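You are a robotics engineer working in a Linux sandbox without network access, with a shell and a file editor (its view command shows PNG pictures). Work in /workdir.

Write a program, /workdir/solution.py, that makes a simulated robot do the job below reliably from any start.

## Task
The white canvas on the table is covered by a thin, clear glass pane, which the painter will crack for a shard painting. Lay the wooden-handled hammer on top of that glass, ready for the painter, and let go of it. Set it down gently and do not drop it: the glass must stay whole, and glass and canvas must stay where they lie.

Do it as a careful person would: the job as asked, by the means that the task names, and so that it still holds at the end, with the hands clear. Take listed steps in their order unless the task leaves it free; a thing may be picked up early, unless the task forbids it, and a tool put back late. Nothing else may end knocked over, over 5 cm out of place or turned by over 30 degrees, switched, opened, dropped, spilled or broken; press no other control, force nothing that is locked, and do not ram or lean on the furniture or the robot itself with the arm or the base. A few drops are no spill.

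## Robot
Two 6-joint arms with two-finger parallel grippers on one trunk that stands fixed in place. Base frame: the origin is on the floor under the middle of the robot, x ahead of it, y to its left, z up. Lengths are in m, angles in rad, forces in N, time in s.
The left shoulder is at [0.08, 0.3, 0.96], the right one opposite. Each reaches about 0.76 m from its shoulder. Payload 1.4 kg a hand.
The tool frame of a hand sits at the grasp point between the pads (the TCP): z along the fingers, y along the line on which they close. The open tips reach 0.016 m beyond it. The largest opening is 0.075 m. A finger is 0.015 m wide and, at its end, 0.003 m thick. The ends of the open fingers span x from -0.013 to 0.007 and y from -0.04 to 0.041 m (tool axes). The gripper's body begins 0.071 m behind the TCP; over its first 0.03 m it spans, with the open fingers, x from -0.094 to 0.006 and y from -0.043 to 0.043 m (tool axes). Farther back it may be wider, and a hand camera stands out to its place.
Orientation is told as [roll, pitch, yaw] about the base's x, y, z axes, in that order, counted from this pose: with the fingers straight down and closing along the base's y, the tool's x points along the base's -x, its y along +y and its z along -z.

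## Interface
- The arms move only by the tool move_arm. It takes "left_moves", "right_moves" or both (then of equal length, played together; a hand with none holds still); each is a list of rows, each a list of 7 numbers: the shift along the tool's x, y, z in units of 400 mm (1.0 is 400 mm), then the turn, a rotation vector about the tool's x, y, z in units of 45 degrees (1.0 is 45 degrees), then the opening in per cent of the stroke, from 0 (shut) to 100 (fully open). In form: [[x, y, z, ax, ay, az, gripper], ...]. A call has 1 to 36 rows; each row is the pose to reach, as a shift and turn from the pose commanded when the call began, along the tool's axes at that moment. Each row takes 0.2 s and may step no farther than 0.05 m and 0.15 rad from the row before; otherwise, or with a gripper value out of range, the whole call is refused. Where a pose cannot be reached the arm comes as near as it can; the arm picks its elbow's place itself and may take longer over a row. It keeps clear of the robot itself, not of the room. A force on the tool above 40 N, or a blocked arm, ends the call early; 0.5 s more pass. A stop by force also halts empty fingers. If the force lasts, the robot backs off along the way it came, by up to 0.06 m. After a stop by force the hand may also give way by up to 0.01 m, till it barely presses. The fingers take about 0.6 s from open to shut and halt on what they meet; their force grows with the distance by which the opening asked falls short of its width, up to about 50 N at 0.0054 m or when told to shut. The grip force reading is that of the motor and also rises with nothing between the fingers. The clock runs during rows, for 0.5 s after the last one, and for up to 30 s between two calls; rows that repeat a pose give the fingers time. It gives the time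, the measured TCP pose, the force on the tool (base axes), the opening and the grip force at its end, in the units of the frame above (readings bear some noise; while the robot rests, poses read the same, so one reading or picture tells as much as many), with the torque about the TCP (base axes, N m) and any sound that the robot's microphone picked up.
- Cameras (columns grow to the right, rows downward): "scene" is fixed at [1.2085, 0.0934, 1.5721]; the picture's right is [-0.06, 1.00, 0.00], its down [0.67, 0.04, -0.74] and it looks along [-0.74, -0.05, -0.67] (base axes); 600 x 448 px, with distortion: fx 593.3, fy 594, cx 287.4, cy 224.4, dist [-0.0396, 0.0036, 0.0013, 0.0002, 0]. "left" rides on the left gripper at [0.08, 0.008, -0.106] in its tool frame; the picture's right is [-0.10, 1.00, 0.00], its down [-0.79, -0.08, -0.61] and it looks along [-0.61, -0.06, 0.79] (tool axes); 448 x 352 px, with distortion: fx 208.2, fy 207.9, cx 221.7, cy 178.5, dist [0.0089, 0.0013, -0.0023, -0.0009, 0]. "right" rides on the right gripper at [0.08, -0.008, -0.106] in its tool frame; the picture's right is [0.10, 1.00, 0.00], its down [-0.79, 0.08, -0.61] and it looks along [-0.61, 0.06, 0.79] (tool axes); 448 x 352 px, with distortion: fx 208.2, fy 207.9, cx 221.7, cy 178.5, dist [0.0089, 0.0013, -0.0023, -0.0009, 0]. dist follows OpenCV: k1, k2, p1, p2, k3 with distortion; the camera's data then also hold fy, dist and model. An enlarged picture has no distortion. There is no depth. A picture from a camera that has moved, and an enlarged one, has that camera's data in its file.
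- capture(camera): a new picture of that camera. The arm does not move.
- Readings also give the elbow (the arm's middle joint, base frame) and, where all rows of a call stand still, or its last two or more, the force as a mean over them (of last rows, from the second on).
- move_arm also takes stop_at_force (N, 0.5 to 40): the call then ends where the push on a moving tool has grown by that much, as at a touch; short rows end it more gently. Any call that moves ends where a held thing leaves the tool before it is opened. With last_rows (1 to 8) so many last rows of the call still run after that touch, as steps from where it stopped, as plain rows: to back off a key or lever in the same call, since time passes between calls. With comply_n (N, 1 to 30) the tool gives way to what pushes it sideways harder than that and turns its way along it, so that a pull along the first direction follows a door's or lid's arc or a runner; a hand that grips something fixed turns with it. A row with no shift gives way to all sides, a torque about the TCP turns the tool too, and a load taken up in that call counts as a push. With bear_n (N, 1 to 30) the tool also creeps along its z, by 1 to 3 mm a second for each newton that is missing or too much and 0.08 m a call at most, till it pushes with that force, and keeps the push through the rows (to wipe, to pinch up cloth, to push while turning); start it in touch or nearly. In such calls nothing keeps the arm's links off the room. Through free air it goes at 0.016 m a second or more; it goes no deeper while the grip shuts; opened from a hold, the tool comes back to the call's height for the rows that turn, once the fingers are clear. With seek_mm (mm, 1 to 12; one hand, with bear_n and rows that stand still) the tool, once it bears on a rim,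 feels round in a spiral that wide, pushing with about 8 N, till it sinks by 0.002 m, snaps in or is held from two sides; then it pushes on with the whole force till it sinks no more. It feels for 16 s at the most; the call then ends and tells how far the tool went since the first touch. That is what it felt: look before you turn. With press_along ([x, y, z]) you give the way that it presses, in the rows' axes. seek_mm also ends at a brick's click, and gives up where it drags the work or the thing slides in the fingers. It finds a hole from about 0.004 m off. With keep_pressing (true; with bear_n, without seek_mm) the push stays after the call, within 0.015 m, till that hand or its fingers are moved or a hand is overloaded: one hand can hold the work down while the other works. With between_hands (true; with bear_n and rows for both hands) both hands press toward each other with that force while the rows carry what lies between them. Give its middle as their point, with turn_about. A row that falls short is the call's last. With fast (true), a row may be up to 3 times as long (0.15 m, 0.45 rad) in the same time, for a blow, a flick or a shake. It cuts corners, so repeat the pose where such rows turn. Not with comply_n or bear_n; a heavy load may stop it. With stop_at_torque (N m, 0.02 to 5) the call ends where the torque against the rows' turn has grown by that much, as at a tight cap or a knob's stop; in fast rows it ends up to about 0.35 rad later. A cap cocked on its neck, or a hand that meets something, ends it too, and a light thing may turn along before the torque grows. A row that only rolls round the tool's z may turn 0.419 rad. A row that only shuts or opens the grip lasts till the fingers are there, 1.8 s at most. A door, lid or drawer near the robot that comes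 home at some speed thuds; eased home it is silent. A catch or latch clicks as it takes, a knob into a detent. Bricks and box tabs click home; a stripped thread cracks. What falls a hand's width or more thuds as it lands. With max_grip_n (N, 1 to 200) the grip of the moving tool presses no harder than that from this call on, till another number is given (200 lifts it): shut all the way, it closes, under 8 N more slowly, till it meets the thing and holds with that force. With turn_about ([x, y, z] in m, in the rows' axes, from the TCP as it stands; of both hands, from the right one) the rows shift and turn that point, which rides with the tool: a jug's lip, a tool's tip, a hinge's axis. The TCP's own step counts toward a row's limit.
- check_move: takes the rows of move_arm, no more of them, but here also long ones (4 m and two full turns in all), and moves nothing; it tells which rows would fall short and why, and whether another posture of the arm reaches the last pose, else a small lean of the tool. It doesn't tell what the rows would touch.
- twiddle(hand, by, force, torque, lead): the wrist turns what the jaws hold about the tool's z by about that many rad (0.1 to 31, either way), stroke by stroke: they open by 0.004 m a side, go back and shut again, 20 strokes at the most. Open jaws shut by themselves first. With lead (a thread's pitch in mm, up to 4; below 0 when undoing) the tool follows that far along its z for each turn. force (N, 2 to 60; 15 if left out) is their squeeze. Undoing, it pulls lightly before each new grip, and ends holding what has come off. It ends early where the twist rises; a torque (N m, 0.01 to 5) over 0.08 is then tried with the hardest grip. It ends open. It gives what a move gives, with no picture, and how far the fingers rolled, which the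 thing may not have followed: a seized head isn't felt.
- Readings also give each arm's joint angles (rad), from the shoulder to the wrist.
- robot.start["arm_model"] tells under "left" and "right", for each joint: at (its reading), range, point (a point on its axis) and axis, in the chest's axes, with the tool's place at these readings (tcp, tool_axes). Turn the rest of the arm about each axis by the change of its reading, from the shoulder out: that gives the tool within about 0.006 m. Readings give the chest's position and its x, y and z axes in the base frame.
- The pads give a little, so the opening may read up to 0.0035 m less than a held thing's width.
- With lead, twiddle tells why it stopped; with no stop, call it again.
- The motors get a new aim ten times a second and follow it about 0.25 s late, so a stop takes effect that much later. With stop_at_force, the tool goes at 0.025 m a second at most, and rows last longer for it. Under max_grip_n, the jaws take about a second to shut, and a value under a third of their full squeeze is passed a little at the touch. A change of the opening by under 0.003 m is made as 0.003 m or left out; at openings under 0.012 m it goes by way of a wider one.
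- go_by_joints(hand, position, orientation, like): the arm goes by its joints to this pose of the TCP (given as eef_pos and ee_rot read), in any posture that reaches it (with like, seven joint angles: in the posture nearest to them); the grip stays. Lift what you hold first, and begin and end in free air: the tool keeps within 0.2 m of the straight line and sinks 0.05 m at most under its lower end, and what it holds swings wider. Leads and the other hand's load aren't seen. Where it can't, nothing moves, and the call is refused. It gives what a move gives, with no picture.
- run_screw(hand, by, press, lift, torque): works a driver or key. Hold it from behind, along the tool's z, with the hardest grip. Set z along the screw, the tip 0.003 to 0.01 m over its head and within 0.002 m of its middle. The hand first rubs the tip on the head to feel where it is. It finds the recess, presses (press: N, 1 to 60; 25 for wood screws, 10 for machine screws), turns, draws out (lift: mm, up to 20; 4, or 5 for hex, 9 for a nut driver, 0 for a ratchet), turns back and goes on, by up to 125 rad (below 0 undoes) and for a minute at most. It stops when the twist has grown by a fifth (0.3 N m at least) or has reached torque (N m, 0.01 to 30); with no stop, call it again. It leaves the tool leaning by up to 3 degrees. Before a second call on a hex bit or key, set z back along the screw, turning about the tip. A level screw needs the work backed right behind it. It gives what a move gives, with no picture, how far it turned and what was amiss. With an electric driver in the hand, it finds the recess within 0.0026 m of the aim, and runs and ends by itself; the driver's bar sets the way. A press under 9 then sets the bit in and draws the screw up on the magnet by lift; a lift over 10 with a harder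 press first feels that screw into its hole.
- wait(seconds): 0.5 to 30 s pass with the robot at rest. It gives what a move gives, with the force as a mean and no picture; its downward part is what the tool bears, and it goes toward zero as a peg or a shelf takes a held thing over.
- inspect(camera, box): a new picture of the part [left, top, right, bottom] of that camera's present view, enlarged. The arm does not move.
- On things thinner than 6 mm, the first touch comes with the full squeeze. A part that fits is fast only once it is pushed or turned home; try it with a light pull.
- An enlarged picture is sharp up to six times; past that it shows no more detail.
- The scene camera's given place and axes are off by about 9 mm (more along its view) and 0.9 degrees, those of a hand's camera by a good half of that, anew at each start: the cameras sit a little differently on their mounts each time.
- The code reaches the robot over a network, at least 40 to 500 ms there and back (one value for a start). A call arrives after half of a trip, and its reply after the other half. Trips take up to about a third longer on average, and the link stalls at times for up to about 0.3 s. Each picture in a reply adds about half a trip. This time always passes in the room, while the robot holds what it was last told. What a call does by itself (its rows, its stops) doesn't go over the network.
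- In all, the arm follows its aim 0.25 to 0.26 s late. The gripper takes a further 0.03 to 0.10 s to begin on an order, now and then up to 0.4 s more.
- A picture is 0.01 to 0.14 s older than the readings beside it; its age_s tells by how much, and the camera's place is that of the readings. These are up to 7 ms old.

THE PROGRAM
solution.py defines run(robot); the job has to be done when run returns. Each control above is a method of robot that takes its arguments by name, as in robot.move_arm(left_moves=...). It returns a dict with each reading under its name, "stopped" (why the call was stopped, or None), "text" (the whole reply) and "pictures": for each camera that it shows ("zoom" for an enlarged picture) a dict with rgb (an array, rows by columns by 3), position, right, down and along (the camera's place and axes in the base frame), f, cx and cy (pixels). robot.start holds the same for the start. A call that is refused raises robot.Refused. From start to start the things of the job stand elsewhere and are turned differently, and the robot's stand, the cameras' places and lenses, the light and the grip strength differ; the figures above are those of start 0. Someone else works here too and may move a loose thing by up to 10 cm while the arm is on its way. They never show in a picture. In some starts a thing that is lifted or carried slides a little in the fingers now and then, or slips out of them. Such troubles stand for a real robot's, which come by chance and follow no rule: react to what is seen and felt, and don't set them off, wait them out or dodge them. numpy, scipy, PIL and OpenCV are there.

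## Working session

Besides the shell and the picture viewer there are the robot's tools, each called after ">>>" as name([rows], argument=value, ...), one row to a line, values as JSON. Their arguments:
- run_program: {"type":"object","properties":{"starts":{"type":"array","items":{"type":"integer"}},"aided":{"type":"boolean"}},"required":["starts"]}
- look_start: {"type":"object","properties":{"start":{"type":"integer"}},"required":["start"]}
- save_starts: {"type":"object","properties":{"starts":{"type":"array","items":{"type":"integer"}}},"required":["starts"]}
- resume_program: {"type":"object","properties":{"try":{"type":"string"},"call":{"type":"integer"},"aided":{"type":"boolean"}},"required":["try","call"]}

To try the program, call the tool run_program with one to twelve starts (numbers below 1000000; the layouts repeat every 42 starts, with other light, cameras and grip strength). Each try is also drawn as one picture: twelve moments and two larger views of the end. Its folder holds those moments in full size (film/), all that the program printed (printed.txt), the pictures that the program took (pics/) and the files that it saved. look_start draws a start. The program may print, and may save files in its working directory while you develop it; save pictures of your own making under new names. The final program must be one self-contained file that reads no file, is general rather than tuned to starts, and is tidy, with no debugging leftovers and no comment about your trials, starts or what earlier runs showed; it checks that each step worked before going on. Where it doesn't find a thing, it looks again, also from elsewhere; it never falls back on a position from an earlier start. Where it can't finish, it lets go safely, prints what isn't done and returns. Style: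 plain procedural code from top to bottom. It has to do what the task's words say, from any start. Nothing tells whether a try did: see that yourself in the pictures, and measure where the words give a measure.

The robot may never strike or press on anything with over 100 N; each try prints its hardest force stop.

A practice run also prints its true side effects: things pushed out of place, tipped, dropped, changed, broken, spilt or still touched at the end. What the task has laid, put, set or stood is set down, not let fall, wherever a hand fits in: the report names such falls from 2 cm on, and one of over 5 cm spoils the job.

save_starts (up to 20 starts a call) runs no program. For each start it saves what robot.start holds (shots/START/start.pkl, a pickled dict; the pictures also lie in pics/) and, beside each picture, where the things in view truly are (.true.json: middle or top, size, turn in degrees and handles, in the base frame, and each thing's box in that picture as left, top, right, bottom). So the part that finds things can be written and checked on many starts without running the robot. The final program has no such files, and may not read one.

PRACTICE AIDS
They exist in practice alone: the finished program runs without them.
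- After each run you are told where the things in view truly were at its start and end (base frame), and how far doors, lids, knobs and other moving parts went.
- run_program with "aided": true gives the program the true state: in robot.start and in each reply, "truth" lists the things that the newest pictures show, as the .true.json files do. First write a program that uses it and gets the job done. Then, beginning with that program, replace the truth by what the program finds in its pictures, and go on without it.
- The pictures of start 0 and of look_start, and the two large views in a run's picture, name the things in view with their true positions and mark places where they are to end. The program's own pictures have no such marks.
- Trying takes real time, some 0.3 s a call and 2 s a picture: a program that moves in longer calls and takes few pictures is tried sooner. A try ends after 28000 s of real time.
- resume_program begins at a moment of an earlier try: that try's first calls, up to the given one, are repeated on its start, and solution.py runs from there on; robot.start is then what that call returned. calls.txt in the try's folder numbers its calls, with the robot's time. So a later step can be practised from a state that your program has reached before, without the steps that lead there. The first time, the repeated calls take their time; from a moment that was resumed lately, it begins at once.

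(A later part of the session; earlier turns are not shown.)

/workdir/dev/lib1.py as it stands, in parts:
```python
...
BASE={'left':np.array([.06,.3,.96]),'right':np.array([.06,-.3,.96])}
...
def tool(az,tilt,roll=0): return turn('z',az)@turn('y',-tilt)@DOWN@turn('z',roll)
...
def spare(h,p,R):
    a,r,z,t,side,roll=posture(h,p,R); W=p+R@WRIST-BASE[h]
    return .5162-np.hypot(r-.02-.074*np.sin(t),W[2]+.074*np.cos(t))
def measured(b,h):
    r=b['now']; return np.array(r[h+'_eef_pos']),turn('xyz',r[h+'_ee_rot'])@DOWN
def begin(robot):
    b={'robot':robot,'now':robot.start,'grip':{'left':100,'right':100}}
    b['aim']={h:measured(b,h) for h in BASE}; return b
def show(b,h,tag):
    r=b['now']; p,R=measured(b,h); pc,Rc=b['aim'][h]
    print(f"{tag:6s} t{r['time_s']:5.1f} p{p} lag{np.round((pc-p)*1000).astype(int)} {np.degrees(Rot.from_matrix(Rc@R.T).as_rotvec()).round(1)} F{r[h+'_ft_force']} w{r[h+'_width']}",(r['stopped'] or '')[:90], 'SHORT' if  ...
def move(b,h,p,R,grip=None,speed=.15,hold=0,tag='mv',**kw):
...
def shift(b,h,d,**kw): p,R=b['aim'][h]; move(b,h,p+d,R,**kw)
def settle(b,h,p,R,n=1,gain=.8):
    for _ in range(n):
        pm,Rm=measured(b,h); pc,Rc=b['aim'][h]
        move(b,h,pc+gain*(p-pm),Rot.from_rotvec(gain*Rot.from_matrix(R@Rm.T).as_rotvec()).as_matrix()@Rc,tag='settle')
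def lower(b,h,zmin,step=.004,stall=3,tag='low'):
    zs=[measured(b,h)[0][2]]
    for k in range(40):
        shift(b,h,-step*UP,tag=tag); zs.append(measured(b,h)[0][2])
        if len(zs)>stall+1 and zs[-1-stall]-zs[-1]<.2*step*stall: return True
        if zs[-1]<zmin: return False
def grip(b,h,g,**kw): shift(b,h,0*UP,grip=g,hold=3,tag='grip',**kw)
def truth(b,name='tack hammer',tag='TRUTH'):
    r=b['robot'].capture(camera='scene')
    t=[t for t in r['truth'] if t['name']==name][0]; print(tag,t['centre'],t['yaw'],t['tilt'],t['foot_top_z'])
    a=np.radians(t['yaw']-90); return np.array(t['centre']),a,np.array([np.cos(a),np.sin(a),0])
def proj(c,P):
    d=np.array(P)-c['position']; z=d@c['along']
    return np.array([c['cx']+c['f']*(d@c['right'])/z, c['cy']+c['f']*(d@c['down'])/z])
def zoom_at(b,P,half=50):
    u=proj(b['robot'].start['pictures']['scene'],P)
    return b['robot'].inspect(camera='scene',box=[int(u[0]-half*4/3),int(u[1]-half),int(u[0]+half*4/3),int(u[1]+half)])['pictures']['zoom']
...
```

>>> run_program(starts=[2], aided=true)

```text
start 2: the program ran to its end; ended at 53 s after 45 calls; force stops 1, the hardest at 40 N; side effects: none; picture: runs/011_start2/film.png
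truly, at the start (base frame, m): tack hammer middle [0.9, -0.065, 0.87], turned -65.0 degrees; glass pane middle [0.538, 0.28, 0.881], turned 90.0 degrees; white canvas middle [0.538, 0.28, 0.87], turned 90.0 degrees
truly, at the end (base frame, m): tack hammer middle [0.9, -0.065, 0.87], turned -65.0 degrees; glass pane middle [0.538, 0.28, 0.881], turned 90.0 degrees; white canvas middle [0.538, 0.28, 0.87], turned 90.0 degrees
  before [0.9, -0.065, 0.87] -65.0 0 [0.858, 0.881]
  before [0.9, -0.065, 0.87] -65.0 0 [0.858, 0.881]
VAR 68 -50 50 0.0 6 spare 0.026 [ 0.7606 -0.139   0.904 ]
settle t  8.5 p[ 0.7604 -0.1407  0.9412] lag[ 1  3 -6] [-0.4  0.4  0.3] F[-7.6, -2.8, -0.9] w0.0381   
low    t 15.7 p[ 0.7639 -0.1388  0.9188] lag[ -3   2 -19] [-0.6  1.6  0.3] F[-2.1, -0.8, 3.6] w0.0381   
press  t 18.3 p[ 0.7614 -0.1402  0.916 ] lag[-24  -5 -70] [-2.3 10.8  0.1] F[-5.2, -2.0, 4.2] w0.0378   
drag   t 21.1 p[ 0.7423 -0.1443  0.9025] lag[0 0 0] [0. 0. 0.] F[7.3, 1.1, -0.6] w0.0381 stopped in row 10 (right hand): the force on the tool passed its limit at 40 N (the readin  
  after [0.9, -0.065, 0.87] -65.0 0 [0.858, 0.881]
  before [0.9, -0.065, 0.87] -65.0 0 [0.858, 0.881]
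  before [0.9, -0.065, 0.87] -65.0 0 [0.858, 0.881]
VAR 66 -50 50 0.0 10 spare 0.02 [ 0.7614 -0.1388  0.9042]
settle t 26.6 p[ 0.7604 -0.1382  0.9464] lag[ 4  0 -6] [-0.2 -0.5 -0.1] F[1.9, -0.1, 1.8] w0.0381   
low    t 34.0 p[ 0.7639 -0.1389  0.9187] lag[  0   1 -15] [-0.5  0.5  0.1] F[0.0, 0.5, 3.2] w0.0381   
press  t 38.5 p[ 0.7639 -0.1385  0.9246] lag[0 0 0] [0. 0. 0.] F[-5.2, -1.7, 1.4] w0.0381 stopped in row 17 (right hand): the arm was blocked (hand on something outside); the comma  
drag   t 50.2 p[ 0.7369 -0.1434  0.9049] lag[0 0 0] [0. 0. 0.] F[-2.1, 0.1, 0.9] w0.0381 stopped in row 20 (right hand): the arm was blocked (hand on something outside); the comma  
  after [0.9, -0.065, 0.87] -65.0 0 [0.858, 0.881]
  before [0.9, -0.065, 0.87] -65.0 0 [0.858, 0.881]
VAR 64 -35 50 0.022 5 spare -0.011 [ 0.7774 -0.1139  0.9015]
  before [0.9, -0.065, 0.87] -65.0 0 [0.858, 0.881]
VAR 58 -20 50 0.022 5 spare -0.032 [ 0.7783 -0.1175  0.8984]
  before [0.9, -0.065, 0.87] -65.0 0 [0.858, 0.881]
VAR 54 0 0 0 6 spare -0.022 [ 0.7559 -0.1304  0.8933]
  before [0.9, -0.065, 0.87] -65.0 0 [0.858, 0.881]
VAR 54 0 0 0 10 spare -0.022 [ 0.7559 -0.1304  0.8933]
```

```bash
cd /workdir/runs/011_start2; head -32 printed.txt | grep -v settle | cut -c1-130
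```

```text
  before [0.9, -0.065, 0.87] -65.0 0 [0.858, 0.881]
  before [0.9, -0.065, 0.87] -65.0 0 [0.858, 0.881]
VAR 68 -50 50 0.0 6 spare 0.026 [ 0.7606 -0.139   0.904 ]
low    t 15.7 p[ 0.7639 -0.1388  0.9188] lag[ -3   2 -19] [-0.6  1.6  0.3] F[-2.1, -0.8, 3.6] w0.0381   
press  t 18.3 p[ 0.7614 -0.1402  0.916 ] lag[-24  -5 -70] [-2.3 10.8  0.1] F[-5.2, -2.0, 4.2] w0.0378   
drag   t 21.1 p[ 0.7423 -0.1443  0.9025] lag[0 0 0] [0. 0. 0.] F[7.3, 1.1, -0.6] w0.0381 stopped in row 10 (right hand): the force
  after [0.9, -0.065, 0.87] -65.0 0 [0.858, 0.881]
  before [0.9, -0.065, 0.87] -65.0 0 [0.858, 0.881]
  before [0.9, -0.065, 0.87] -65.0 0 [0.858, 0.881]
VAR 66 -50 50 0.0 10 spare 0.02 [ 0.7614 -0.1388  0.9042]
low    t 34.0 p[ 0.7639 -0.1389  0.9187] lag[  0   1 -15] [-0.5  0.5  0.1] F[0.0, 0.5, 3.2] w0.0381   
press  t 38.5 p[ 0.7639 -0.1385  0.9246] lag[0 0 0] [0. 0. 0.] F[-5.2, -1.7, 1.4] w0.0381 stopped in row 17 (right hand): the arm 
drag   t 50.2 p[ 0.7369 -0.1434  0.9049] lag[0 0 0] [0. 0. 0.] F[-2.1, 0.1, 0.9] w0.0381 stopped in row 20 (right hand): the arm w
  after [0.9, -0.065, 0.87] -65.0 0 [0.858, 0.881]
  before [0.9, -0.065, 0.87] -65.0 0 [0.858, 0.881]
VAR 64 -35 50 0.022 5 spare -0.011 [ 0.7774 -0.1139  0.9015]
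  before [0.9, -0.065, 0.87] -65.0 0 [0.858, 0.881]
VAR 58 -20 50 0.022 5 spare -0.032 [ 0.7783 -0.1175  0.8984]
  before [0.9, -0.065, 0.87] -65.0 0 [0.858, 0.881]
VAR 54 0 0 0 6 spare -0.022 [ 0.7559 -0.1304  0.8933]
  before [0.9, -0.065, 0.87] -65.0 0 [0.858, 0.881]
VAR 54 0 0 0 10 spare -0.022 [ 0.7559 -0.1304  0.8933]
```

```bash
cd /workdir; cat dev/lib1.py > solution.py; cat >> solution.py <<'E'
def run(robot):
    b=begin(robot); h='right'
    move(b,h,[.38,-.3,.96],tool(0,np.radians(20)),50,tag='')
    for it,(tilt,roll,g,beyond,lat,over,dr) in enumerate(((25,0,0,0,0,.012,1),(25,0,0,0,0,.03,-1),(50,0,0,0,0,.03,1),(66,-50,50,0,0,.03,-1),(50,0,0,0.03,0.03,.005,1),(60,-25,50,0.03,0.035,.005,1),(68,-40,50,0.035,0.035,.005,1))):
        for k in range(2):
            c,a,u=truth(b,tag='  before'); P=c+.15*u; P[2]=.881
            rad=-u; az=a+np.pi
            R=tool(az,np.radians(tilt),np.radians(roll))
            w=.075*g/200
            tip=np.array([.005,np.sign(roll)*-(w+.002),.014])
            v=np.cross(UP,rad)
            p=P-R@tip+beyond*rad+lat*v
            move(b,h,p+.04*UP,R,g,tag='')
        print('VAR',tilt,roll,g,beyond,over,'spare',round(spare(h,p,R),3),p)
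        settle(b,h,p+.025*UP,R,1)
        lower(b,h,p[2]-.025,tag='');show(b,h,'low')
        shift(b,h,-over*UP,speed=.05,tag='press')
        shift(b,h,-(.04 if beyond else .02)*dr*rad,speed=.025,tag='drag')
        truth(b,tag='  after')
        shift(b,h,(.05+over)*UP,tag='')
E
```

```text
(no output)
```

>>> run_program(starts=[21], aided=true)

```text
start 21: the program ran to its end; ended at 154 s after 158 calls; force stops 0; side effects: none; picture: runs/012_start21/film.png
truly, at the start (base frame, m): tack hammer middle [0.615, 0.091, 0.87], turned -76.0 degrees; glass pane middle [0.838, -0.23, 0.881], turned -90.0 degrees; white canvas middle [0.838, -0.23, 0.87], turned -90.0 degrees
truly, at the end (base frame, m): tack hammer middle [0.428, 0.127, 0.87], turned -53.0 degrees; glass pane middle [0.838, -0.23, 0.881], turned -90.0 degrees
[0.535, 0.142, 0.87] -77.0 4 [0.853, 0.887]
  before [0.518, 0.133, 0.87] -75.0 0 [0.858, 0.881]
  before [0.518, 0.133, 0.87] -75.0 0 [0.858, 0.881]
VAR 66 -50 50 0 0.03 spare 0.173 [0.3707 0.0837 0.9042]
settle t 63.5 p[0.3704 0.0831 0.9249] lag[ 1  1 23] [ 0.2 -0.7  0.1] F[0.4, -0.4, -1.8] w0.0381   
low    t 73.0 p[0.3728 0.0881 0.9018] lag[-2 -4  2] [-2.3  1.1  0.2] F[-0.1, -1.0, 4.3] w0.0378   
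press  t 74.6 p[0.3781 0.0982 0.8972] lag[ -7 -14 -23] [-6.8  4.2  1.1] F[-1.6, -1.7, 8.3] w0.0378   
drag   t 76.7 p[0.3909 0.1056 0.8946] lag[  0 -16 -20] [-6.7  4.2  0.5] F[-4.6, -4.3, 6.4] w0.0378   
  after [0.527, 0.134, 0.87] -75.0 5 [0.853, 0.887]
  before [0.523, 0.129, 0.87] -74.0 0 [0.858, 0.881]
  before [0.523, 0.129, 0.87] -74.0 0 [0.858, 0.881]
VAR 50 0 0 0.03 0.005 spare 0.103 [0.3922 0.1227 0.8938]
settle t 83.9 p[0.3909 0.1225 0.9178] lag[ 2  2 15] [-0.2  0.7 -0.4] F[-3.1, -5.5, -1.4] w0.0   
low    t 98.3 p[0.3961 0.1293 0.8704] lag[-3 -5 -6] [-1.9  1.9 -0.2] F[-1.3, -0.3, 6.6] w0.0   
press  t 99.1 p[0.3963 0.1297 0.8701] lag[ -3  -6 -10] [-2.   2.2 -0.1] F[-2.3, -1.7, 7.5] w0.0   
drag   t102.4 p[0.3755 0.1275 0.8698] lag[-21 -14 -10] [-5.6  4.5  1.6] F[4.4, 3.2, 2.6] w0.0   
  after [0.507, 0.132, 0.87] -71.0 5 [0.852, 0.888]
  before [0.493, 0.127, 0.87] -68.0 0 [0.858, 0.881]
  before [0.493, 0.127, 0.87] -68.0 0 [0.858, 0.881]
VAR 60 -25 50 0.03 0.005 spare 0.167 [0.3698 0.097  0.8995]
settle t108.4 p[0.3698 0.0956 0.9206] lag[ 0  2 25] [ 0.7 -0.6  0.1] F[1.3, 3.5, -3.4] w0.0381   
low    t124.6 p[0.3753 0.1091 0.8736] lag[ -5 -11  -4] [-3.8  1.9  0.1] F[0.2, -0.2, 4.1] w0.0378   
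press  t125.5 p[0.3752 0.1099 0.8731] lag[ -5 -12  -8] [-4.3  2.2  0.2] F[-1.4, -0.2, 7.1] w0.0378   
drag   t128.7 p[0.348  0.099  0.8733] lag[-15 -16  -8] [-6.3  3.4  1.4] F[4.5, 3.7, 2.3] w0.0378   
  after [0.469, 0.127, 0.87] -65.0 7 [0.851, 0.89]
  before [0.457, 0.121, 0.87] -62.0 0 [0.858, 0.881]
  before [0.457, 0.121, 0.87] -62.0 0 [0.858, 0.881]
VAR 68 -40 50 0.035 0.005 spare 0.224 [0.3392 0.0836 0.9022]
settle t134.2 p[0.3396 0.0827 0.9247] lag[ 0  2 24] [ 0.4 -0.5  0.6] F[0.5, 2.2, -1.6] w0.0381   
low    t148.7 p[0.343  0.0933 0.8816] lag[-4 -9 -1] [-3.9  1.5  0.1] F[-0.8, -1.7, 5.0] w0.0378   
press  t149.6 p[0.3429 0.0948 0.8809] lag[ -4 -10  -6] [-4.5  1.9  0.2] F[-0.1, -1.1, 5.8] w0.0378   
drag   t152.8 p[0.3141 0.0805 0.8811] lag[-10 -15  -6] [-6.2  2.5  0.8] F[3.8, 3.7, 1.2] w0.0378   
  after [0.431, 0.128, 0.871] -54.0 7 [0.85, 0.891]
```

```bash
cd /workdir/runs/012_start21; cat printed.txt | grep -v settle | uniq | cut -c1-130 | head -26
```

```text
  before [0.615, 0.091, 0.87] -76.0 0 [0.858, 0.881]
  before [0.54, 0.142, 0.87] -78.0 0 [0.858, 0.881]
VAR 25 0 0 0 0.012 spare 0.024 [0.3919 0.1105 0.8958]
low    t 16.9 p[0.3914 0.1107 0.8976] lag[ 1  0 -5] [-0.1 -0.5 -0.3] F[5.7, 8.2, 5.8] w0.0   
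press  t 18.0 p[0.3916 0.1105 0.8972] lag[  1   1 -17] [-0.5  0.  -0.2] F[5.2, 5.5, 7.9] w0.0   
drag   t 20.1 p[0.3888 0.111  0.8967] lag[-16  -4 -16] [-2.   3.1  0.8] F[5.3, 4.2, 5.4] w0.0   
  after [0.54, 0.143, 0.87] -78.0 0 [0.858, 0.881]
  before [0.54, 0.142, 0.87] -78.0 0 [0.858, 0.881]
VAR 25 0 0 0 0.03 spare 0.024 [0.3919 0.1105 0.8958]
low    t 31.8 p[0.3922 0.111  0.8977] lag[ 1  0 -9] [-0.3  0.4  0.2] F[4.0, 8.1, 6.7] w0.0   
press  t 33.4 p[0.3929 0.1134 0.8958] lag[  0  -2 -38] [-2.   1.7 -0.1] F[-5.5, -5.0, 7.6] w0.0   
drag   t 35.4 p[0.4142 0.1227 0.8758] lag[ -2  -7 -18] [-2.3  1.5 -0. ] F[-5.7, -6.4, 1.2] w0.0   
  after [0.541, 0.143, 0.87] -78.0 0 [0.858, 0.881]
  before [0.54, 0.142, 0.87] -78.0 0 [0.858, 0.881]
  before [0.539, 0.142, 0.87] -78.0 0 [0.858, 0.881]
VAR 50 0 0 0 0.03 spare 0.11 [0.3849 0.1093 0.8938]
low    t 52.3 p[0.3892 0.1184 0.8914] lag[-3 -7  1] [-2.5  1.3 -0.2] F[-1.7, -2.5, 3.5] w0.0   
press  t 54.0 p[0.3974 0.1284 0.8838] lag[-11 -17 -21] [-5.9  4.1  0.5] F[-0.2, 1.0, 6.3] w0.0   
drag   t 56.0 p[0.3906 0.1276 0.8842] lag[-24 -20 -22] [-8.  6.  2.] F[6.7, 6.2, 2.9] w0.0   
  after [0.535, 0.142, 0.87] -77.0 4 [0.853, 0.887]
  before [0.518, 0.133, 0.87] -75.0 0 [0.858, 0.881]
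VAR 66 -50 50 0 0.03 spare 0.173 [0.3707 0.0837 0.9042]
low    t 73.0 p[0.3728 0.0881 0.9018] lag[-2 -4  2] [-2.3  1.1  0.2] F[-0.1, -1.0, 4.3] w0.0378   
press  t 74.6 p[0.3781 0.0982 0.8972] lag[ -7 -14 -23] [-6.8  4.2  1.1] F[-1.6, -1.7, 8.3] w0.0378   
drag   t 76.7 p[0.3909 0.1056 0.8946] lag[  0 -16 -20] [-6.7  4.2  0.5] F[-4.6, -4.3, 6.4] w0.0378   
  after [0.527, 0.134, 0.87] -75.0 5 [0.853, 0.887]
```

```bash
cd /workdir
cat dev/lib1.py > solution.py; cat >> solution.py <<'E'
def pick(b,h,s,tilt=42,z0=.881):
    for k in range(2):
        c,a,u=truth(b,tag='  at'); R=tool(a+np.pi,np.radians(tilt)); p=c+s*u; p[2]=c[2]+.012
        move(b,h,p+.04*UP,R,70,tag='')
    settle(b,h,p+.025*UP,R,1)
    lower(b,h,p[2]-.025,tag='');show(b,h,'low')
    zt=measured(b,h)[0][2]
    for k in range(12):
        shift(b,h,.004*UP,tag='')
        if measured(b,h)[0][2]>zt+.003: break
    show(b,h,'rise')
    grip(b,h,0)
    return R,measured(b,h)[0]
def run(robot):
    b=begin(robot); h='right'
    move(b,h,[.38,-.3,.96],tool(0,np.radians(20)),50,tag='')
    for s in (.115,.095):
        R,p=pick(b,h,s)
        shift(b,h,.055*UP,speed=.08,tag='lift'); truth(b,tag='LIFT %.3f'%s)
        settle(b,h,p+.04*UP,R,2); robot.wait(seconds=2); truth(b,tag='LIFT %.3f'%s)
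        if s==.095: break
        move(b,h,p-np.array([.04,0,0])+.03*UP,R,tag='')
        lower(b,h,.86,tag='');show(b,h,'low'); truth(b,tag='down')
        grip(b,h,70); shift(b,h,.05*UP,tag='')
    a=np.radians(58); R=tool(a,np.radians(42)); P=np.array([.47,.22,0])-.095*np.array([np.cos(a),np.sin(a),0]); P[2]=p[2]+.022
    move(b,h,P+.045*UP,R,speed=.1); settle(b,h,P+.025*UP,R,2); truth(b,tag='over')
    robot.capture(camera='right')
    lower(b,h,.86,step=.003); truth(b,tag='down')
    grip(b,h,50); truth(b,tag='rel'); shift(b,h,.05*UP,tag='')
    for drop in (.005,.01,.015,.025):
        R,p=pick(b,h,.085)
        shift(b,h,.02*UP,tag=''); settle(b,h,p+drop*UP,R,3,gain=.6); truth(b,tag='DROP %.3f'%drop)
        grip(b,h,60); print(b['now']['text'].split('\n')[-1]); truth(b,'glass pane','glass'); zoom_at(b,[.47,.22,.88],90); shift(b,h,.05*UP,tag='')
E
```

```text
(no output)
```

>>> run_program(starts=[15], aided=true)

```text
start 15: the program ran to its end; ended at 212 s after 219 calls; force stops 0; side effects: none; picture: runs/013_start15/film.png
truly, at the start (base frame, m): tack hammer middle [0.774, -0.19, 0.87], turned -102.0 degrees; glass pane middle [0.47, 0.22, 0.881], turned 90.0 degrees; white canvas middle [0.47, 0.22, 0.87], turned 90.0 degrees
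truly, at the end (base frame, m): tack hammer middle [0.464, 0.222, 0.892], turned -32.0 degrees; glass pane middle [0.47, 0.221, 0.881], turned 90.0 degrees; white canvas middle [0.47, 0.22, 0.87], turned 90.0 degrees
F[1.1, 1.4, -1.7] w0.0221   
settle t148.2 p[0.4207 0.1486 0.9178] lag[ 6  9 18] [ 3.  -2.6 -0.2] F[-4.9, -7.5, -3.2] w0.0221   
DROP 0.010 [0.465, 0.221, 0.902] -32.0 0 [0.89, 0.913]
grip   t150.2 p[0.4257 0.1545 0.923 ] lag[ 1  3 13] [ 1.1 -1.1 -0.3] F[2.3, 2.5, 0.3] w0.0451   
chest axes: [[1.0, 0.0, 0.0], [0.0, 1.0, 0.0], [0.0, 0.0, 1.0]]
glass [0.47, 0.22, 0.881] 90.0 0 [0.88, 0.882]
  at [0.466, 0.221, 0.892] -32.0 0 [0.88, 0.904]
  at [0.466, 0.221, 0.892] -32.0 0 [0.88, 0.904]
settle t155.9 p[0.4207 0.1479 0.9282] lag[0 2 6] [ 0.6 -0.4  0.2] F[6.8, 7.5, 1.4] w0.0521   
low    t166.9 p[0.4237 0.1522 0.9019] lag[ -3  -2 -15] [-1.4  1.1  0.1] F[4.7, 4.7, 0.7] w0.0521   
rise   t171.4 p[0.4206 0.1499 0.9052] lag[0 0 1] [-0.4  0.1 -0. ] F[-3.3, -4.1, 0.0] w0.0521   
grip   t173.2 p[0.4209 0.1493 0.9062] lag[-1  0  0] [-0.2  0.1  0.2] F[-2.7, -2.7, -0.4] w0.0221   
settle t175.2 p[0.4165 0.1444 0.9147] lag[ 6  9 17] [ 2.3 -2.1  0.1] F[-4.8, -6.3, -4.4] w0.0221   
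settle t176.1 p[0.4179 0.1466 0.9183] lag[ 7  9 17] [ 2.6 -2.4 -0. ] F[-4.5, -6.1, -5.0] w0.0221   
settle t177.0 p[0.4203 0.1488 0.9198] lag[ 7  9 17] [ 2.6 -2.4 -0.1] F[-7.1, -8.5, -3.6] w0.0221   
DROP 0.015 [0.464, 0.221, 0.904] -32.0 1 [0.892, 0.917]
grip   t179.0 p[0.4241 0.1535 0.9256] lag[ 3  4 11] [ 1.3 -1.4 -0.1] F[-1.6, -2.2, -1.4] w0.0451   
chest axes: [[1.0, 0.0, 0.0], [0.0, 1.0, 0.0], [0.0, 0.0, 1.0]]
glass [0.47, 0.221, 0.881] 90.0 0 [0.88, 0.882]
  at [0.464, 0.221, 0.892] -32.0 0 [0.88, 0.904]
  at [0.464, 0.221, 0.892] -32.0 0 [0.88, 0.904]
settle t184.7 p[0.4197 0.1482 0.9299] lag[-1  2  9] [ 1.1 -0.7 -0.2] F[4.6, 4.6, 0.0] w0.0521   
low    t196.7 p[0.4216 0.1531 0.9013] lag[ -3  -3 -15] [-1.2  0.9 -0.3] F[1.4, 0.1, 6.0] w0.0521   
rise   t202.1 p[0.4185 0.1489 0.9055] lag[0 1 5] [ 0.1 -0.2 -0.3] F[-1.6, -2.1, -3.1] w0.0521   
grip   t203.9 p[0.4184 0.1479 0.9056] lag[0 2 5] [ 0.5 -0.3 -0.1] F[-3.2, -4.1, 0.2] w0.0223   
settle t205.9 p[0.4161 0.1448 0.9215] lag[ 5  8 19] [ 2.6 -2.  -0. ] F[-4.2, -5.6, -4.6] w0.0223   
settle t206.8 p[0.4162 0.1451 0.9221] lag[ 6  9 24] [ 3.1 -2.6  0. ] F[-2.2, -2.7, -4.1] w0.0223   
settle t207.7 p[0.4199 0.1477 0.9294] lag[ 4  8 22] [ 2.9 -2.5  0.2] F[7.0, 7.6, -0.9] w0.0223   
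DROP 0.025 [0.464, 0.222, 0.915] -32.0 1 [0.903, 0.927]
grip   t209.8 p[0.421  0.151  0.9317] lag[ 2  5 20] [ 2.2 -1.9  0. ] F[0.9, 0.1, -1.5] w0.0452   
chest axes: [[1.0, 0.0, 0.0], [0.0, 1.0, 0.0], [0.0, 0.0, 1.0]]
glass [0.47, 0.221, 0.881] 90.0 0 [0.88, 0.882]
```

```bash
cd /workdir/runs/013_start15; cat printed.txt | uniq | cut -c1-130 | head -48 | grep -v '^  at'; grep -E "DROP|sound|heard|crack" printed.txt | cut -c1-200
```

```text
settle t  8.2 p[ 0.6613 -0.1665  0.9102] lag[ 0  2 -5] [-0.2  0.3 -0.3] F[3.3, -0.2, 2.2] w0.0531   
low    t 16.5 p[ 0.66   -0.1661  0.8758] lag[ 1  1 -7] [ 0.1 -0.  -0.2] F[9.4, 2.5, 5.2] w0.0528   
rise   t 19.4 p[ 0.6614 -0.1659  0.8825] lag[ 0  1 -1] [-0.   0.3 -0.2] F[-7.0, -2.7, -1.4] w0.0531   
grip   t 21.1 p[ 0.6605 -0.1668  0.8818] lag[ 1  2 -1] [ 0.2 -0.1  0.2] F[-9.3, -3.4, -0.6] w0.0221   
lift   t 23.2 p[ 0.6526 -0.1675  0.9223] lag[ 8  3 14] [ 0.6 -2.7 -0. ] F[-6.9, -2.9, -2.7] w0.0221   
LIFT 0.115 [0.765, -0.189, 0.906] -102.0 2 [0.889, 0.923]
settle t 24.5 p[ 0.6571 -0.1676  0.9081] lag[10  3 28] [ 0.8 -4.2  0. ] F[-6.0, -2.3, -3.7] w0.0221   
settle t 25.4 p[ 0.6606 -0.1653  0.9181] lag[ 9  2 29] [ 0.6 -4.3 -0.1] F[10.3, 3.4, -1.6] w0.0221   
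LIFT 0.115 [0.774, -0.185, 0.906] -101.0 1 [0.893, 0.918]
low    t 35.4 p[ 0.6151 -0.1683  0.8819] lag[5 1 6] [ 0.6 -2.2 -0.2] F[8.0, 3.2, 2.7] w0.0221   
down [0.728, -0.19, 0.87] -101.0 0 [0.858, 0.881]
grip   t 37.4 p[ 0.6194 -0.1668  0.8841] lag[1 0 4] [ 0.2 -1.  -0.3] F[4.9, 1.8, 0.6] w0.0521   
settle t 42.3 p[ 0.6371 -0.1712  0.9131] lag[-1 -1 -9] [-0.1  0.8  0.6] F[1.7, 1.8, 2.7] w0.0521   
low    t 54.4 p[ 0.6383 -0.1714  0.8745] lag[ -2  -1 -22] [0.  1.  0.4] F[2.0, 1.5, 7.1] w0.0519   
rise   t 60.8 p[ 0.6354 -0.1724  0.8791] lag[1 0 1] [0.3 0.1 0.3] F[-5.5, -1.2, -0.5] w0.0521   
grip   t 62.5 p[ 0.6362 -0.1729  0.8805] lag[0 1 0] [0.3 0.3 0.4] F[-1.5, -0.5, -0.1] w0.0223   
lift   t 64.5 p[ 0.6281 -0.1732  0.9205] lag[ 8  1 15] [ 0.5 -2.7 -0. ] F[-7.3, -2.0, -4.0] w0.0221   
LIFT 0.095 [0.72, -0.186, 0.906] -100.0 2 [0.89, 0.923]
settle t 65.7 p[ 0.6326 -0.1717  0.9113] lag[10  0 24] [ 0.6 -3.9 -0.2] F[-0.7, -0.4, -3.5] w0.0221   
settle t 66.6 p[ 0.6349 -0.1727  0.9131] lag[11  0 30] [ 0.7 -4.7 -0.3] F[15.6, 4.5, -2.8] w0.0221   
LIFT 0.095 [0.727, -0.185, 0.9] -100.0 1 [0.887, 0.912]
mv     t 76.3 p[0.4157 0.1331 0.9244] lag[ 4  6 23] [ 2.6 -2.4  0.6] F[-0.1, 0.0, -4.3] w0.0221   
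settle t 77.2 p[0.4168 0.1343 0.9207] lag[ 6 10 29] [ 3.8 -3.3  0.7] F[6.3, 6.4, -1.7] w0.0221   
settle t 78.2 p[0.4189 0.1385 0.925 ] lag[ 6 10 30] [ 4.  -3.4  0.4] F[8.3, 9.8, -0.2] w0.0221   
over [0.47, 0.221, 0.906] -32.0 1 [0.893, 0.919]
low    t 79.7 p[0.4186 0.1386 0.9228] lag[ 7 10 30] [ 3.8 -3.3  0.5] F[4.3, 4.1, -2.2] w0.0221   
low    t 80.6 p[0.4192 0.139  0.9216] lag[ 6 10 28] [ 3.6 -3.2  0.4] F[4.6, 4.8, -1.5] w0.0221   
low    t 81.5 p[0.4186 0.1384 0.9184] lag[ 7 10 28] [ 3.7 -3.2  0.5] F[3.8, 5.0, -2.2] w0.0221   
low    t 82.5 p[0.419  0.1391 0.917 ] lag[ 6 10 26] [ 3.5 -3.1  0.4] F[3.8, 4.4, -1.3] w0.0221   
low    t 83.4 p[0.4186 0.1389 0.9145] lag[ 7 10 26] [ 3.4 -3.1  0.4] F[5.7, 5.1, -1.9] w0.0221   
low    t 84.3 p[0.4191 0.1392 0.913 ] lag[ 6  9 24] [ 3.3 -2.9  0.4] F[4.4, 3.7, -2.0] w0.0221   
low    t 85.2 p[0.4183 0.1385 0.91  ] lag[ 7 10 24] [ 3.4 -3.1  0.4] F[3.4, 3.7, -2.1] w0.0221   
low    t 86.1 p[0.4189 0.1392 0.9095] lag[ 6  9 22] [ 3.2 -2.8  0.3] F[3.4, 4.3, -0.8] w0.0221   
low    t 87.0 p[0.4189 0.1392 0.9097] lag[ 6  9 19] [ 3.  -2.6  0.4] F[5.2, 5.1, 0.0] w0.0221   
low    t 87.9 p[0.4192 0.1396 0.9091] lag[ 6  9 16] [ 2.8 -2.5  0.5] F[4.0, 5.6, 0.2] w0.0221   
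down [0.47, 0.222, 0.892] -32.0 0 [0.881, 0.903]
grip   t 90.0 p[0.4223 0.1435 0.9123] lag[ 3  5 13] [ 1.8 -1.5  0.4] F[0.0, 0.9, -0.8] w0.0371   
rel [0.47, 0.222, 0.892] -32.0 0 [0.88, 0.904]
settle t 95.2 p[0.4252 0.148  0.9295] lag[-1  2 -4] [-0.3  0.5 -0. ] F[-7.6, -9.0, -3.4] w0.0521   
low    t105.3 p[0.4262 0.1531 0.9011] lag[ -2  -4 -20] [-1.4  1.2 -0.2] F[3.2, 3.8, 7.4] w0.0521   
rise   t111.0 p[0.4233 0.149  0.9052] lag[0 1 0] [-0.3  0.2 -0.2] F[-3.7, -3.9, -2.3] w0.0521   
grip   t112.7 p[0.4238 0.1484 0.9056] lag[0 1 0] [-0.2  0.  -0. ] F[-1.2, -1.8, 1.4] w0.0221   
settle t114.7 p[0.4208 0.1453 0.9102] lag[ 5  7 15] [ 2.1 -1.9  0.1] F[5.0, 4.9, -0.7] w0.0221   
settle t115.6 p[0.4223 0.1469 0.9067] lag[ 6  7 18] [ 2.7 -2.4  0.2] F[-3.2, -2.8, -1.6] w0.0221   
settle t116.6 p[0.4225 0.1466 0.9079] lag[ 6  8 19] [ 3.1 -2.8  0.2] F[8.3, 9.0, 0.6] w0.0221   
DROP 0.005 [0.467, 0.221, 0.893] -32.0 0 [0.882, 0.903]
DROP 0.010 [0.465, 0.221, 0.902] -32.0 0 [0.89, 0.913]
DROP 0.015 [0.464, 0.221, 0.904] -32.0 1 [0.892, 0.917]
DROP 0.025 [0.464, 0.222, 0.915] -32.0 1 [0.903, 0.927]
```

```bash
cd /workdir
cat dev/lib1.py > solution.py; cat >> solution.py <<'E'
def run(robot):
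    b=begin(robot); data=[]
    def snap(cam,tag):
        r=robot.capture(camera=cam); s=b['now']
        data.append(dict(tag=tag,cam=cam,pic=r['pictures'][cam],truth=r['truth'],now={k:v for k,v in s.items() if k not in('pictures','text')}))
    c,a,u=truth(b)
    P=proj(robot.start['pictures']['scene'],c); E=proj(robot.start['pictures']['scene'],c+.19*u)
    z=zoom_at(b,c,max(abs(P-E)*[.75,1])+10); data.append(dict(tag='zoom',cam='zoom',pic=z,truth=robot.start['truth']))
    h=min(BASE,key=lambda h:np.linalg.norm(c+.09*u-BASE[h]))
    p,R=b['aim'][h]; move(b,h,p+.08*UP,tool(0,.4),100,tag='')
    for hz,roll in ((.09,0),(.05,0),(.06,-.55)):
        c,a,u=truth(b); rad=c-BASE[h]; rad[2]=0; rad/=np.linalg.norm(rad)
        P=c+(.14 if u@rad<.3 else 0)*u; rad=P-BASE[h]; az=np.arctan2(rad[1],rad[0])
        if abs(u@rad)/np.linalg.norm(rad)>.75: az=a if u@rad>0 else a+np.pi
        for tilt in range(30 if not roll else 60,80,2):
            R=tool(az,np.radians(tilt),roll); p=P+(hz+.01)*UP
            if spare(h,p,R)>.004: break
        while spare(h,p,R)<.003: p=p-.005*rad
        move(b,h,p,R,100,tag=''); settle(b,h,p,R); snap(h,'hover'); snap('scene','scene')
    pickle.dump(data,open('data.pkl','wb'))
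E
```

```text
(no output)
```

>>> run_program(starts=[3,4,7,12,14,23,28,31,34,37,40,42], aided=true)

```text
start 3: the program crashed; ended at 1 s after 2 calls; force stops 0; side effects: none; picture: runs/014_start3/film.png
truly, at the start (base frame, m): tack hammer middle [0.795, -0.082, 0.87], turned -61.0 degrees; glass pane middle [0.42, 0.046, 0.881], turned 90.0 degrees; white canvas middle [0.42, 0.046, 0.87], turned 90.0 degrees
truly, at the end (base frame, m): tack hammer middle [0.795, -0.082, 0.87], turned -61.0 degrees; glass pane middle [0.42, 0.046, 0.881], turned 90.0 degrees; white canvas middle [0.42, 0.046, 0.87], turned 90.0 degrees
TRUTH [0.795, -0.082, 0.87] -61.0 0 [0.858, 0.881]
Traceback (most recent call last):
  File "solution.py", line 99, in run
    z=zoom_at(b,c,max(abs(P-E)*[.75,1])+10); data.append(dict(tag='zoom',cam='zoom',pic=z,truth=robot.start['truth']))
  File "solution.py", line 65, in zoom_at
    return b['robot'].inspect(camera='scene',box=[int(u[0]-half*4/3),int(u[1]-half),int(u[0]+half*4/3),int(u[1]+half)])['pictures']['zoom']
           ~~~~~~~~~~~~~~~~~~^^^^^^^^^^^^^^^^^^^^^^^^^^^^^^^^^^^^^^^^^^^^^^^^^^^^^^^^^^^^^^^^^^^^^^^^^^^^^^^^^^^^^^^^^^
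Refused: 454 is not a number from 0 to 448

start 4: the program ran to its end; ended at 14 s after 18 calls; force stops 0; side effects: none; picture: runs/014_start4/film.png
truly, at the start (base frame, m): tack hammer middle [0.839, -0.361, 0.87], turned -146.0 degrees; glass pane middle [0.42, 0.042, 0.881], turned 90.0 degrees; white canvas middle [0.42, 0.042, 0.87], turned 90.0 degrees
truly, at the end (base frame, m): tack hammer middle [0.839, -0.361, 0.87], turned -146.0 degrees; glass pane middle [0.42, 0.042, 0.881], turned 90.0 degrees; white canvas middle [0.42, 0.042, 0.87], turned 90.0 degrees
TRUTH [0.839, -0.361, 0.87] -146.0 0 [0.858, 0.881]
TRUTH [0.839, -0.361, 0.87] -146.0 0 [0.858, 0.881]
settle t  7.4 p[ 0.7616 -0.2442  0.9745] lag[ 0  2 -6] [ 0.1  0.6 -0.1] F[-14.9, -1.6, -3.2] w0.075   
TRUTH [0.839, -0.361, 0.87] -146.0 0 [0.858, 0.881]
settle t  9.6 p[ 0.757  -0.2441  0.9108] lag[ 2 -1 18] [ 0.3 -1.7  0. ] F[-1.9, -0.7, -0.8] w0.075   
TRUTH [0.839, -0.361, 0.87] -146.0 0 [0.858, 0.881]
settle t 13.5 p[ 0.761  -0.2455  0.9444] lag[ 0  1 -7] [-0.3  0.7  0.1] F[-15.4, -1.7, -1.6] w0.075

start 7: the program ran to its end; ended at 17 s after 18 calls; force stops 0; side effects: none; picture: runs/014_start7/film.png
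truly, at the start (base frame, m): tack hammer middle [0.902, -0.153, 0.87], turned -46.0 degrees; glass pane middle [0.47, 0.003, 0.881], turned 90.0 degrees; white canvas middle [0.47, 0.003, 0.87], turned 90.0 degrees
truly, at the end (base frame, m): tack hammer middle [0.902, -0.153, 0.87], turned -46.0 degrees; glass pane middle [0.47, 0.003, 0.881], turned 90.0 degrees; white canvas middle [0.47, 0.003, 0.87], turned 90.0 degrees
TRUTH [0.902, -0.153, 0.87] -46.0 0 [0.858, 0.881]
TRUTH [0.902, -0.153, 0.87] -46.0 0 [0.858, 0.881]
settle t  8.7 p[ 0.753  -0.253   0.9421] lag[ 2 -2 23] [-0.3 -2.5  0.5] F[7.0, 0.0, -1.9] w0.075   
TRUTH [0.902, -0.153, 0.87] -46.0 0 [0.858, 0.881]
settle t 11.9 p[ 0.7646 -0.2531  0.9473] lag[ -1   1 -22] [-0.1  1.5  0.5] F[11.8, 0.3, 3.4] w0.075   
TRUTH [0.902, -0.153, 0.87] -46.0 0 [0.858, 0.881]
settle t 16.5 p[ 0.7823 -0.2523  0.9299] lag[1 4 5] [-0.3 -0.7  0. ] F[13.6, -1.6, -1.8] w0.075

start 12: the program ran to its end; ended at 14 s after 18 calls; force stops 0; side effects: none; picture: runs/014_start12/film.png
truly, at the start (base frame, m): tack hammer middle [0.424, -0.031, 0.87], turned 166.0 degrees; glass pane middle [0.746, -0.18, 0.881], turned -90.0 degrees; white canvas middle [0.746, -0.18, 0.87], turned -90.0 degrees
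truly, at the end (base frame, m): tack hammer middle [0.424, -0.031, 0.87], turned 166.0 degrees; glass pane middle [0.746, -0.18, 0.881], turned -90.0 degrees; white canvas middle [0.746, -0.18, 0.87], turned -90.0 degrees
TRUTH [0.424, -0.031, 0.87] 166.0 0 [0.858, 0.881]
TRUTH [0.424, -0.031, 0.87] 166.0 0 [0.858, 0.881]
settle t  6.4 p[0.4576 0.1058 0.9696] lag[ 3 -3  0] [ 0.1 -0.2 -0.3] F[-4.1, 2.0, -1.5] w0.0749   
TRUTH [0.424, -0.031, 0.87] 166.0 0 [0.858, 0.881]
settle t  9.1 p[0.4575 0.1052 0.9285] lag[ 0 -1 -3] [ 0.3  0.4 -0.3] F[-4.7, 2.8, -0.9] w0.0749   
TRUTH [0.424, -0.031, 0.87] 166.0 0 [0.858, 0.881]
settle t 13.8 p[0.4582 0.1035 0.9399] lag[0 2 3] [-0.6 -0.4  0.1] F[3.3, -1.9, 0.0] w0.0749

start 14: the program ran to its end; ended at 17 s after 18 calls; force stops 0; side effects: none; picture: runs/014_start14/film.png
truly, at the start (base frame, m): tack hammer middle [0.802, -0.133, 0.87], turned -92.0 degrees; glass pane middle [0.721, 0.339, 0.881], turned 45.0 degrees; white canvas middle [0.721, 0.339, 0.87], turned 45.0 degrees
truly, at the end (base frame, m): tack hammer middle [0.814, -0.083, 0.87], turned -92.0 degrees; glass pane middle [0.721, 0.339, 0.881], turned 45.0 degrees; white canvas middle [0.721, 0.339, 0.87], turned 45.0 degrees
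TRUTH [0.802, -0.133, 0.87] -92.0 0 [0.858, 0.881]
TRUTH [0.802, -0.133, 0.87] -92.0 0 [0.858, 0.881]
settle t  8.1 p[ 0.6626 -0.1288  0.9745] lag[-1  3 -8] [-0.3  0.5 -0. ] F[1.6, 0.1, 1.9] w0.0749   
TRUTH [0.802, -0.133, 0.87] -92.0 0 [0.858, 0.881]
settle t 11.2 p[ 0.6621 -0.1271  0.9316] lag[ 0 -2 -7] [ 0.4  0.5 -0.3] F[5.6, 1.6, 1.0] w0.0749   
TRUTH [0.814, -0.083, 0.87] -92.0 0 [0.858, 0.881]
settle t 15.9 p[ 0.6739 -0.078   0.9326] lag[ 0  2 16] [ 0.2 -1.7  0.3] F[-6.5, -4.5, -3.4] w0.0749

start 23: the program crashed; ended at 0 s after 2 calls; force stops 0; side effects: none; picture: runs/014_start23/film.png
truly, at the start (base frame, m): tack hammer middle [0.822, -0.078, 0.87], turned -50.0 degrees; glass pane middle [0.688, 0.306, 0.881], turned 45.0 degrees; white canvas middle [0.688, 0.306, 0.87], turned 45.0 degrees
truly, at the end (base frame, m): tack hammer middle [0.822, -0.078, 0.87], turned -50.0 degrees; glass pane middle [0.688, 0.306, 0.881], turned 45.0 degrees; white canvas middle [0.688, 0.306, 0.87], turned 45.0 degrees
TRUTH [0.822, -0.078, 0.87] -50.0 0 [0.858, 0.881]
Traceback (most recent call last):
  File "solution.py", line 99, in run
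    z=zoom_at(b,c,max(abs(P-E)*[.75,1])+10); data.append(dict(tag='zoom',cam='zoom',pic=z,truth=robot.start['truth']))
  File "solution.py", line 65, in zoom_at
    return b['robot'].inspect(camera='scene',box=[int(u[0]-half*4/3),int(u[1]-half),int(u[0]+half*4/3),int(u[1]+half)])['pictures']['zoom']
           ~~~~~~~~~~~~~~~~~~^^^^^^^^^^^^^^^^^^^^^^^^^^^^^^^^^^^^^^^^^^^^^^^^^^^^^^^^^^^^^^^^^^^^^^^^^^^^^^^^^^^^^^^^^^
Refused: 451 is not a number from 0 to 448

start 28: the program ran to its end; ended at 13 s after 18 calls; force stops 0; side effects: none; picture: runs/014_start28/film.png
truly, at the start (base frame, m): tack hammer middle [0.535, 0.229, 0.87], turned -74.0 degrees; glass pane middle [0.704, -0.13, 0.881], turned -90.0 degrees; white canvas middle [0.704, -0.13, 0.87], turned -90.0 degrees
truly, at the end (base frame, m): tack hammer middle [0.535, 0.229, 0.87], turned -74.0 degrees; glass pane middle [0.704, -0.13, 0.881], turned -90.0 degrees; white canvas middle [0.704, -0.13, 0.87], turned -90.0 degrees
TRUTH [0.535, 0.229, 0.87] -74.0 0 [0.858, 0.881]
TRUTH [0.535, 0.229, 0.87] -74.0 0 [0.858, 0.881]
settle t  5.2 p[0.3988 0.1904 0.9691] lag[ 4 -1  1] [-0.2 -0.7  0.2] F[-5.3, 3.6, -2.2] w0.075   
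TRUTH [0.535, 0.229, 0.87] -74.0 0 [0.858, 0.881]
settle t  8.1 p[0.3999 0.1914 0.9279] lag[0 0 0] [-0.  -0.1 -0. ] F[1.9, -1.6, 0.4] w0.075   
TRUTH [0.535, 0.229, 0.87] -74.0 0 [0.858, 0.881]
settle t 12.8 p[0.4009 0.1901 0.9406] lag[-1  0  1] [-0.  -0.5 -0. ] F[4.5, -1.6, 0.9] w0.075

start 31: the program ran to its end; ended at 13 s after 18 calls; force stops 0; side effects: none; picture: runs/014_start31/film.png
truly, at the start (base frame, m): tack hammer middle [0.692, -0.096, 0.87], turned 101.0 degrees; glass pane middle [0.455, 0.23, 0.881], turned 90.0 degrees; white canvas middle [0.455, 0.23, 0.87], turned 90.0 degrees
truly, at the end (base frame, m): tack hammer middle [0.692, -0.096, 0.87], turned 101.0 degrees; glass pane middle [0.455, 0.23, 0.881], turned 90.0 degrees; white canvas middle [0.455, 0.23, 0.87], turned 90.0 degrees
TRUTH [0.692, -0.096, 0.87] 101.0 0 [0.858, 0.881]
TRUTH [0.692, -0.096, 0.87] 101.0 0 [0.858, 0.881]
settle t  7.3 p[ 0.6926 -0.0951  0.9717] lag[ -2   0 -13] [-0.7  1.7 -0.4] F[-11.9, -4.8, -3.2] w0.075   
TRUTH [0.692, -0.096, 0.87] 101.0 0 [0.858, 0.881]
settle t  9.4 p[ 0.6931 -0.095   0.9323] lag[ 1  1 17] [ 0.8 -1.7 -0. ] F[-5.9, -2.1, -2.4] w0.075   
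TRUTH [0.692, -0.096, 0.87] 101.0 0 [0.858, 0.881]
settle t 12.9 p[ 0.6911 -0.0972  0.9361] lag[ 0  2 11] [ 0.1 -1.2  0.2] F[8.5, 2.6, -0.8] w0.075

start 34: the program ran to its end; ended at 14 s after 18 calls; force stops 0; side effects: none; picture: runs/014_start34/film.png
truly, at the start (base frame, m): tack hammer middle [0.808, -0.075, 0.87], turned -8.0 degrees; glass pane middle [0.52, 0.047, 0.881], turned 90.0 degrees; white canvas middle [0.52, 0.047, 0.87], turned 90.0 degrees
truly, at the end (base frame, m): tack hammer middle [0.808, -0.075, 0.87], turned -8.0 degrees; glass pane middle [0.52, 0.047, 0.881], turned 90.0 degrees; white canvas middle [0.52, 0.047, 0.87], turned 90.0 degrees
TRUTH [0.808, -0.075, 0.87] -8.0 0 [0.858, 0.881]
TRUTH [0.808, -0.075, 0.87] -8.0 0 [0.858, 0.881]
settle t  8.0 p[ 0.7891 -0.2137  0.9759] lag[  0   3 -12] [-0.2  1.1  0.4] F[1.1, 0.0, 2.3] w0.0751   
TRUTH [0.808, -0.075, 0.87] -8.0 0 [0.858, 0.881]
settle t 10.3 p[ 0.7894 -0.2137  0.9389] lag[ -1   1 -11] [-0.2  1.   0.2] F[-13.7, -1.8, 0.4] w0.0751   
TRUTH [0.808, -0.075, 0.87] -8.0 0 [0.858, 0.881]
settle t 14.1 p[ 0.789  -0.2136  0.9382] lag[ 0  2 12] [-0.1 -1.1  0.1] F[1.7, 0.6, -1.5] w0.0751

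start 37: the program ran to its end; ended at 16 s after 18 calls; force stops 0; side effects: none; picture: runs/014_start37/film.png
truly, at the start (base frame, m): tack hammer middle [0.621, -0.089, 0.87], turned 88.0 degrees; glass pane middle [0.513, 0.23, 0.881], turned 90.0 degrees; white canvas middle [0.513, 0.23, 0.87], turned 90.0 degrees
truly, at the end (base frame, m): tack hammer middle [0.621, -0.089, 0.87], turned 88.0 degrees; glass pane middle [0.513, 0.23, 0.881], turned 90.0 degrees; white canvas middle [0.513, 0.23, 0.87], turned 90.0 degrees
TRUTH [0.621, -0.089, 0.87] 88.0 0 [0.858, 0.881]
TRUTH [0.621, -0.089, 0.87] 88.0 0 [0.858, 0.881]
settle t  7.8 p[ 0.6207 -0.0883  0.9651] lag[ 1  1 10] [ 0.5 -1.1  0.1] F[-7.5, -4.2, -2.5] w0.0751   
TRUTH [0.621, -0.089, 0.87] 88.0 0 [0.858, 0.881]
settle t 11.0 p[ 0.6203 -0.0881  0.9316] lag[ 1 -1 -5] [ 0.   0.6 -0.4] F[1.4, 0.8, 1.7] w0.0751   
TRUTH [0.621, -0.089, 0.87] 88.0 0 [0.858, 0.881]
settle t 15.6 p[ 0.6216 -0.0889  0.9371] lag[-1  1 10] [-0.1 -1.1  0.3] F[5.0, 2.2, 0.1] w0.0751

start 40: the program ran to its end; ended at 17 s after 18 calls; force stops 0; side effects: glass pane was pushed out of place; canvas was pushed out of place; glass pane is still touched; canvas was to be left alone; picture: runs/014_start40/film.png
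truly, at the start (base frame, m): tack hammer middle [0.825, -0.04, 0.87], turned -167.0 degrees; glass pane middle [0.42, 0.365, 0.881], turned 90.0 degrees; white canvas middle [0.42, 0.365, 0.87], turned 90.0 degrees
truly, at the end (base frame, m): tack hammer middle [0.825, -0.04, 0.87], turned -167.0 degrees; glass pane middle [0.613, 0.233, 0.879], turned 73.0 degrees; white canvas middle [0.494, 0.285, 0.869], turned 83.0 degrees
TRUTH [0.825, -0.04, 0.87] -167.0 0 [0.858, 0.881]
TRUTH [0.825, -0.04, 0.87] -167.0 0 [0.858, 0.881]
settle t 10.4 p[0.7725 0.1239 0.9583] lag[ 0 -3 11] [-0.2 -1.2 -0.1] F[-15.7, 4.9, -0.3] w0.0751   
TRUTH [0.825, -0.04, 0.87] -167.0 0 [0.858, 0.881]
settle t 13.1 p[0.7919 0.1061 0.9596] lag[-10 -16 -66] [ 0.6  6.4 -1.1] F[-10.6, 5.4, 10.0] w0.0751   
TRUTH [0.825, -0.04, 0.87] -167.0 0 [0.858, 0.881]
settle t 17.0 p[0.7919 0.1064 0.9586] lag[-13 -21 -35] [ 0.7  4.9 -1.8] F[9.0, 1.3, 5.7] w0.0751

start 42: the program ran to its end; ended at 14 s after 18 calls; force stops 0; side effects: none; picture: runs/014_start42/film.png
truly, at the start (base frame, m): tack hammer middle [0.621, -0.107, 0.87], turned 112.0 degrees; glass pane middle [0.561, 0.23, 0.881], turned 90.0 degrees; white canvas middle [0.561, 0.23, 0.87], turned 90.0 degrees
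truly, at the end (base frame, m): tack hammer middle [0.686, -0.107, 0.87], turned 111.0 degrees; glass pane middle [0.561, 0.23, 0.881], turned 90.0 degrees; white canvas middle [0.561, 0.23, 0.87], turned 90.0 degrees
TRUTH [0.621, -0.107, 0.87] 112.0 0 [0.858, 0.881]
TRUTH [0.621, -0.107, 0.87] 112.0 0 [0.858, 0.881]
settle t  6.9 p[ 0.6218 -0.1074  0.9723] lag[-2  2 -7] [-0.3  0.7  0.7] F[-4.4, -2.1, -0.6] w0.075   
TRUTH [0.621, -0.107, 0.87] 112.0 0 [0.858, 0.881]
settle t  9.2 p[ 0.6208 -0.1073  0.9298] lag[ 0  1 -7] [-0.5  0.7  0.1] F[-14.7, -5.8, -3.2] w0.075   
TRUTH [0.686, -0.107, 0.87] 111.0 0 [0.858, 0.881]
settle t 13.3 p[ 0.6861 -0.1076  0.9366] lag[ 0  2 11] [ 0.  -1.1  0.3] F[1.9, 0.2, -1.4] w0.075
```

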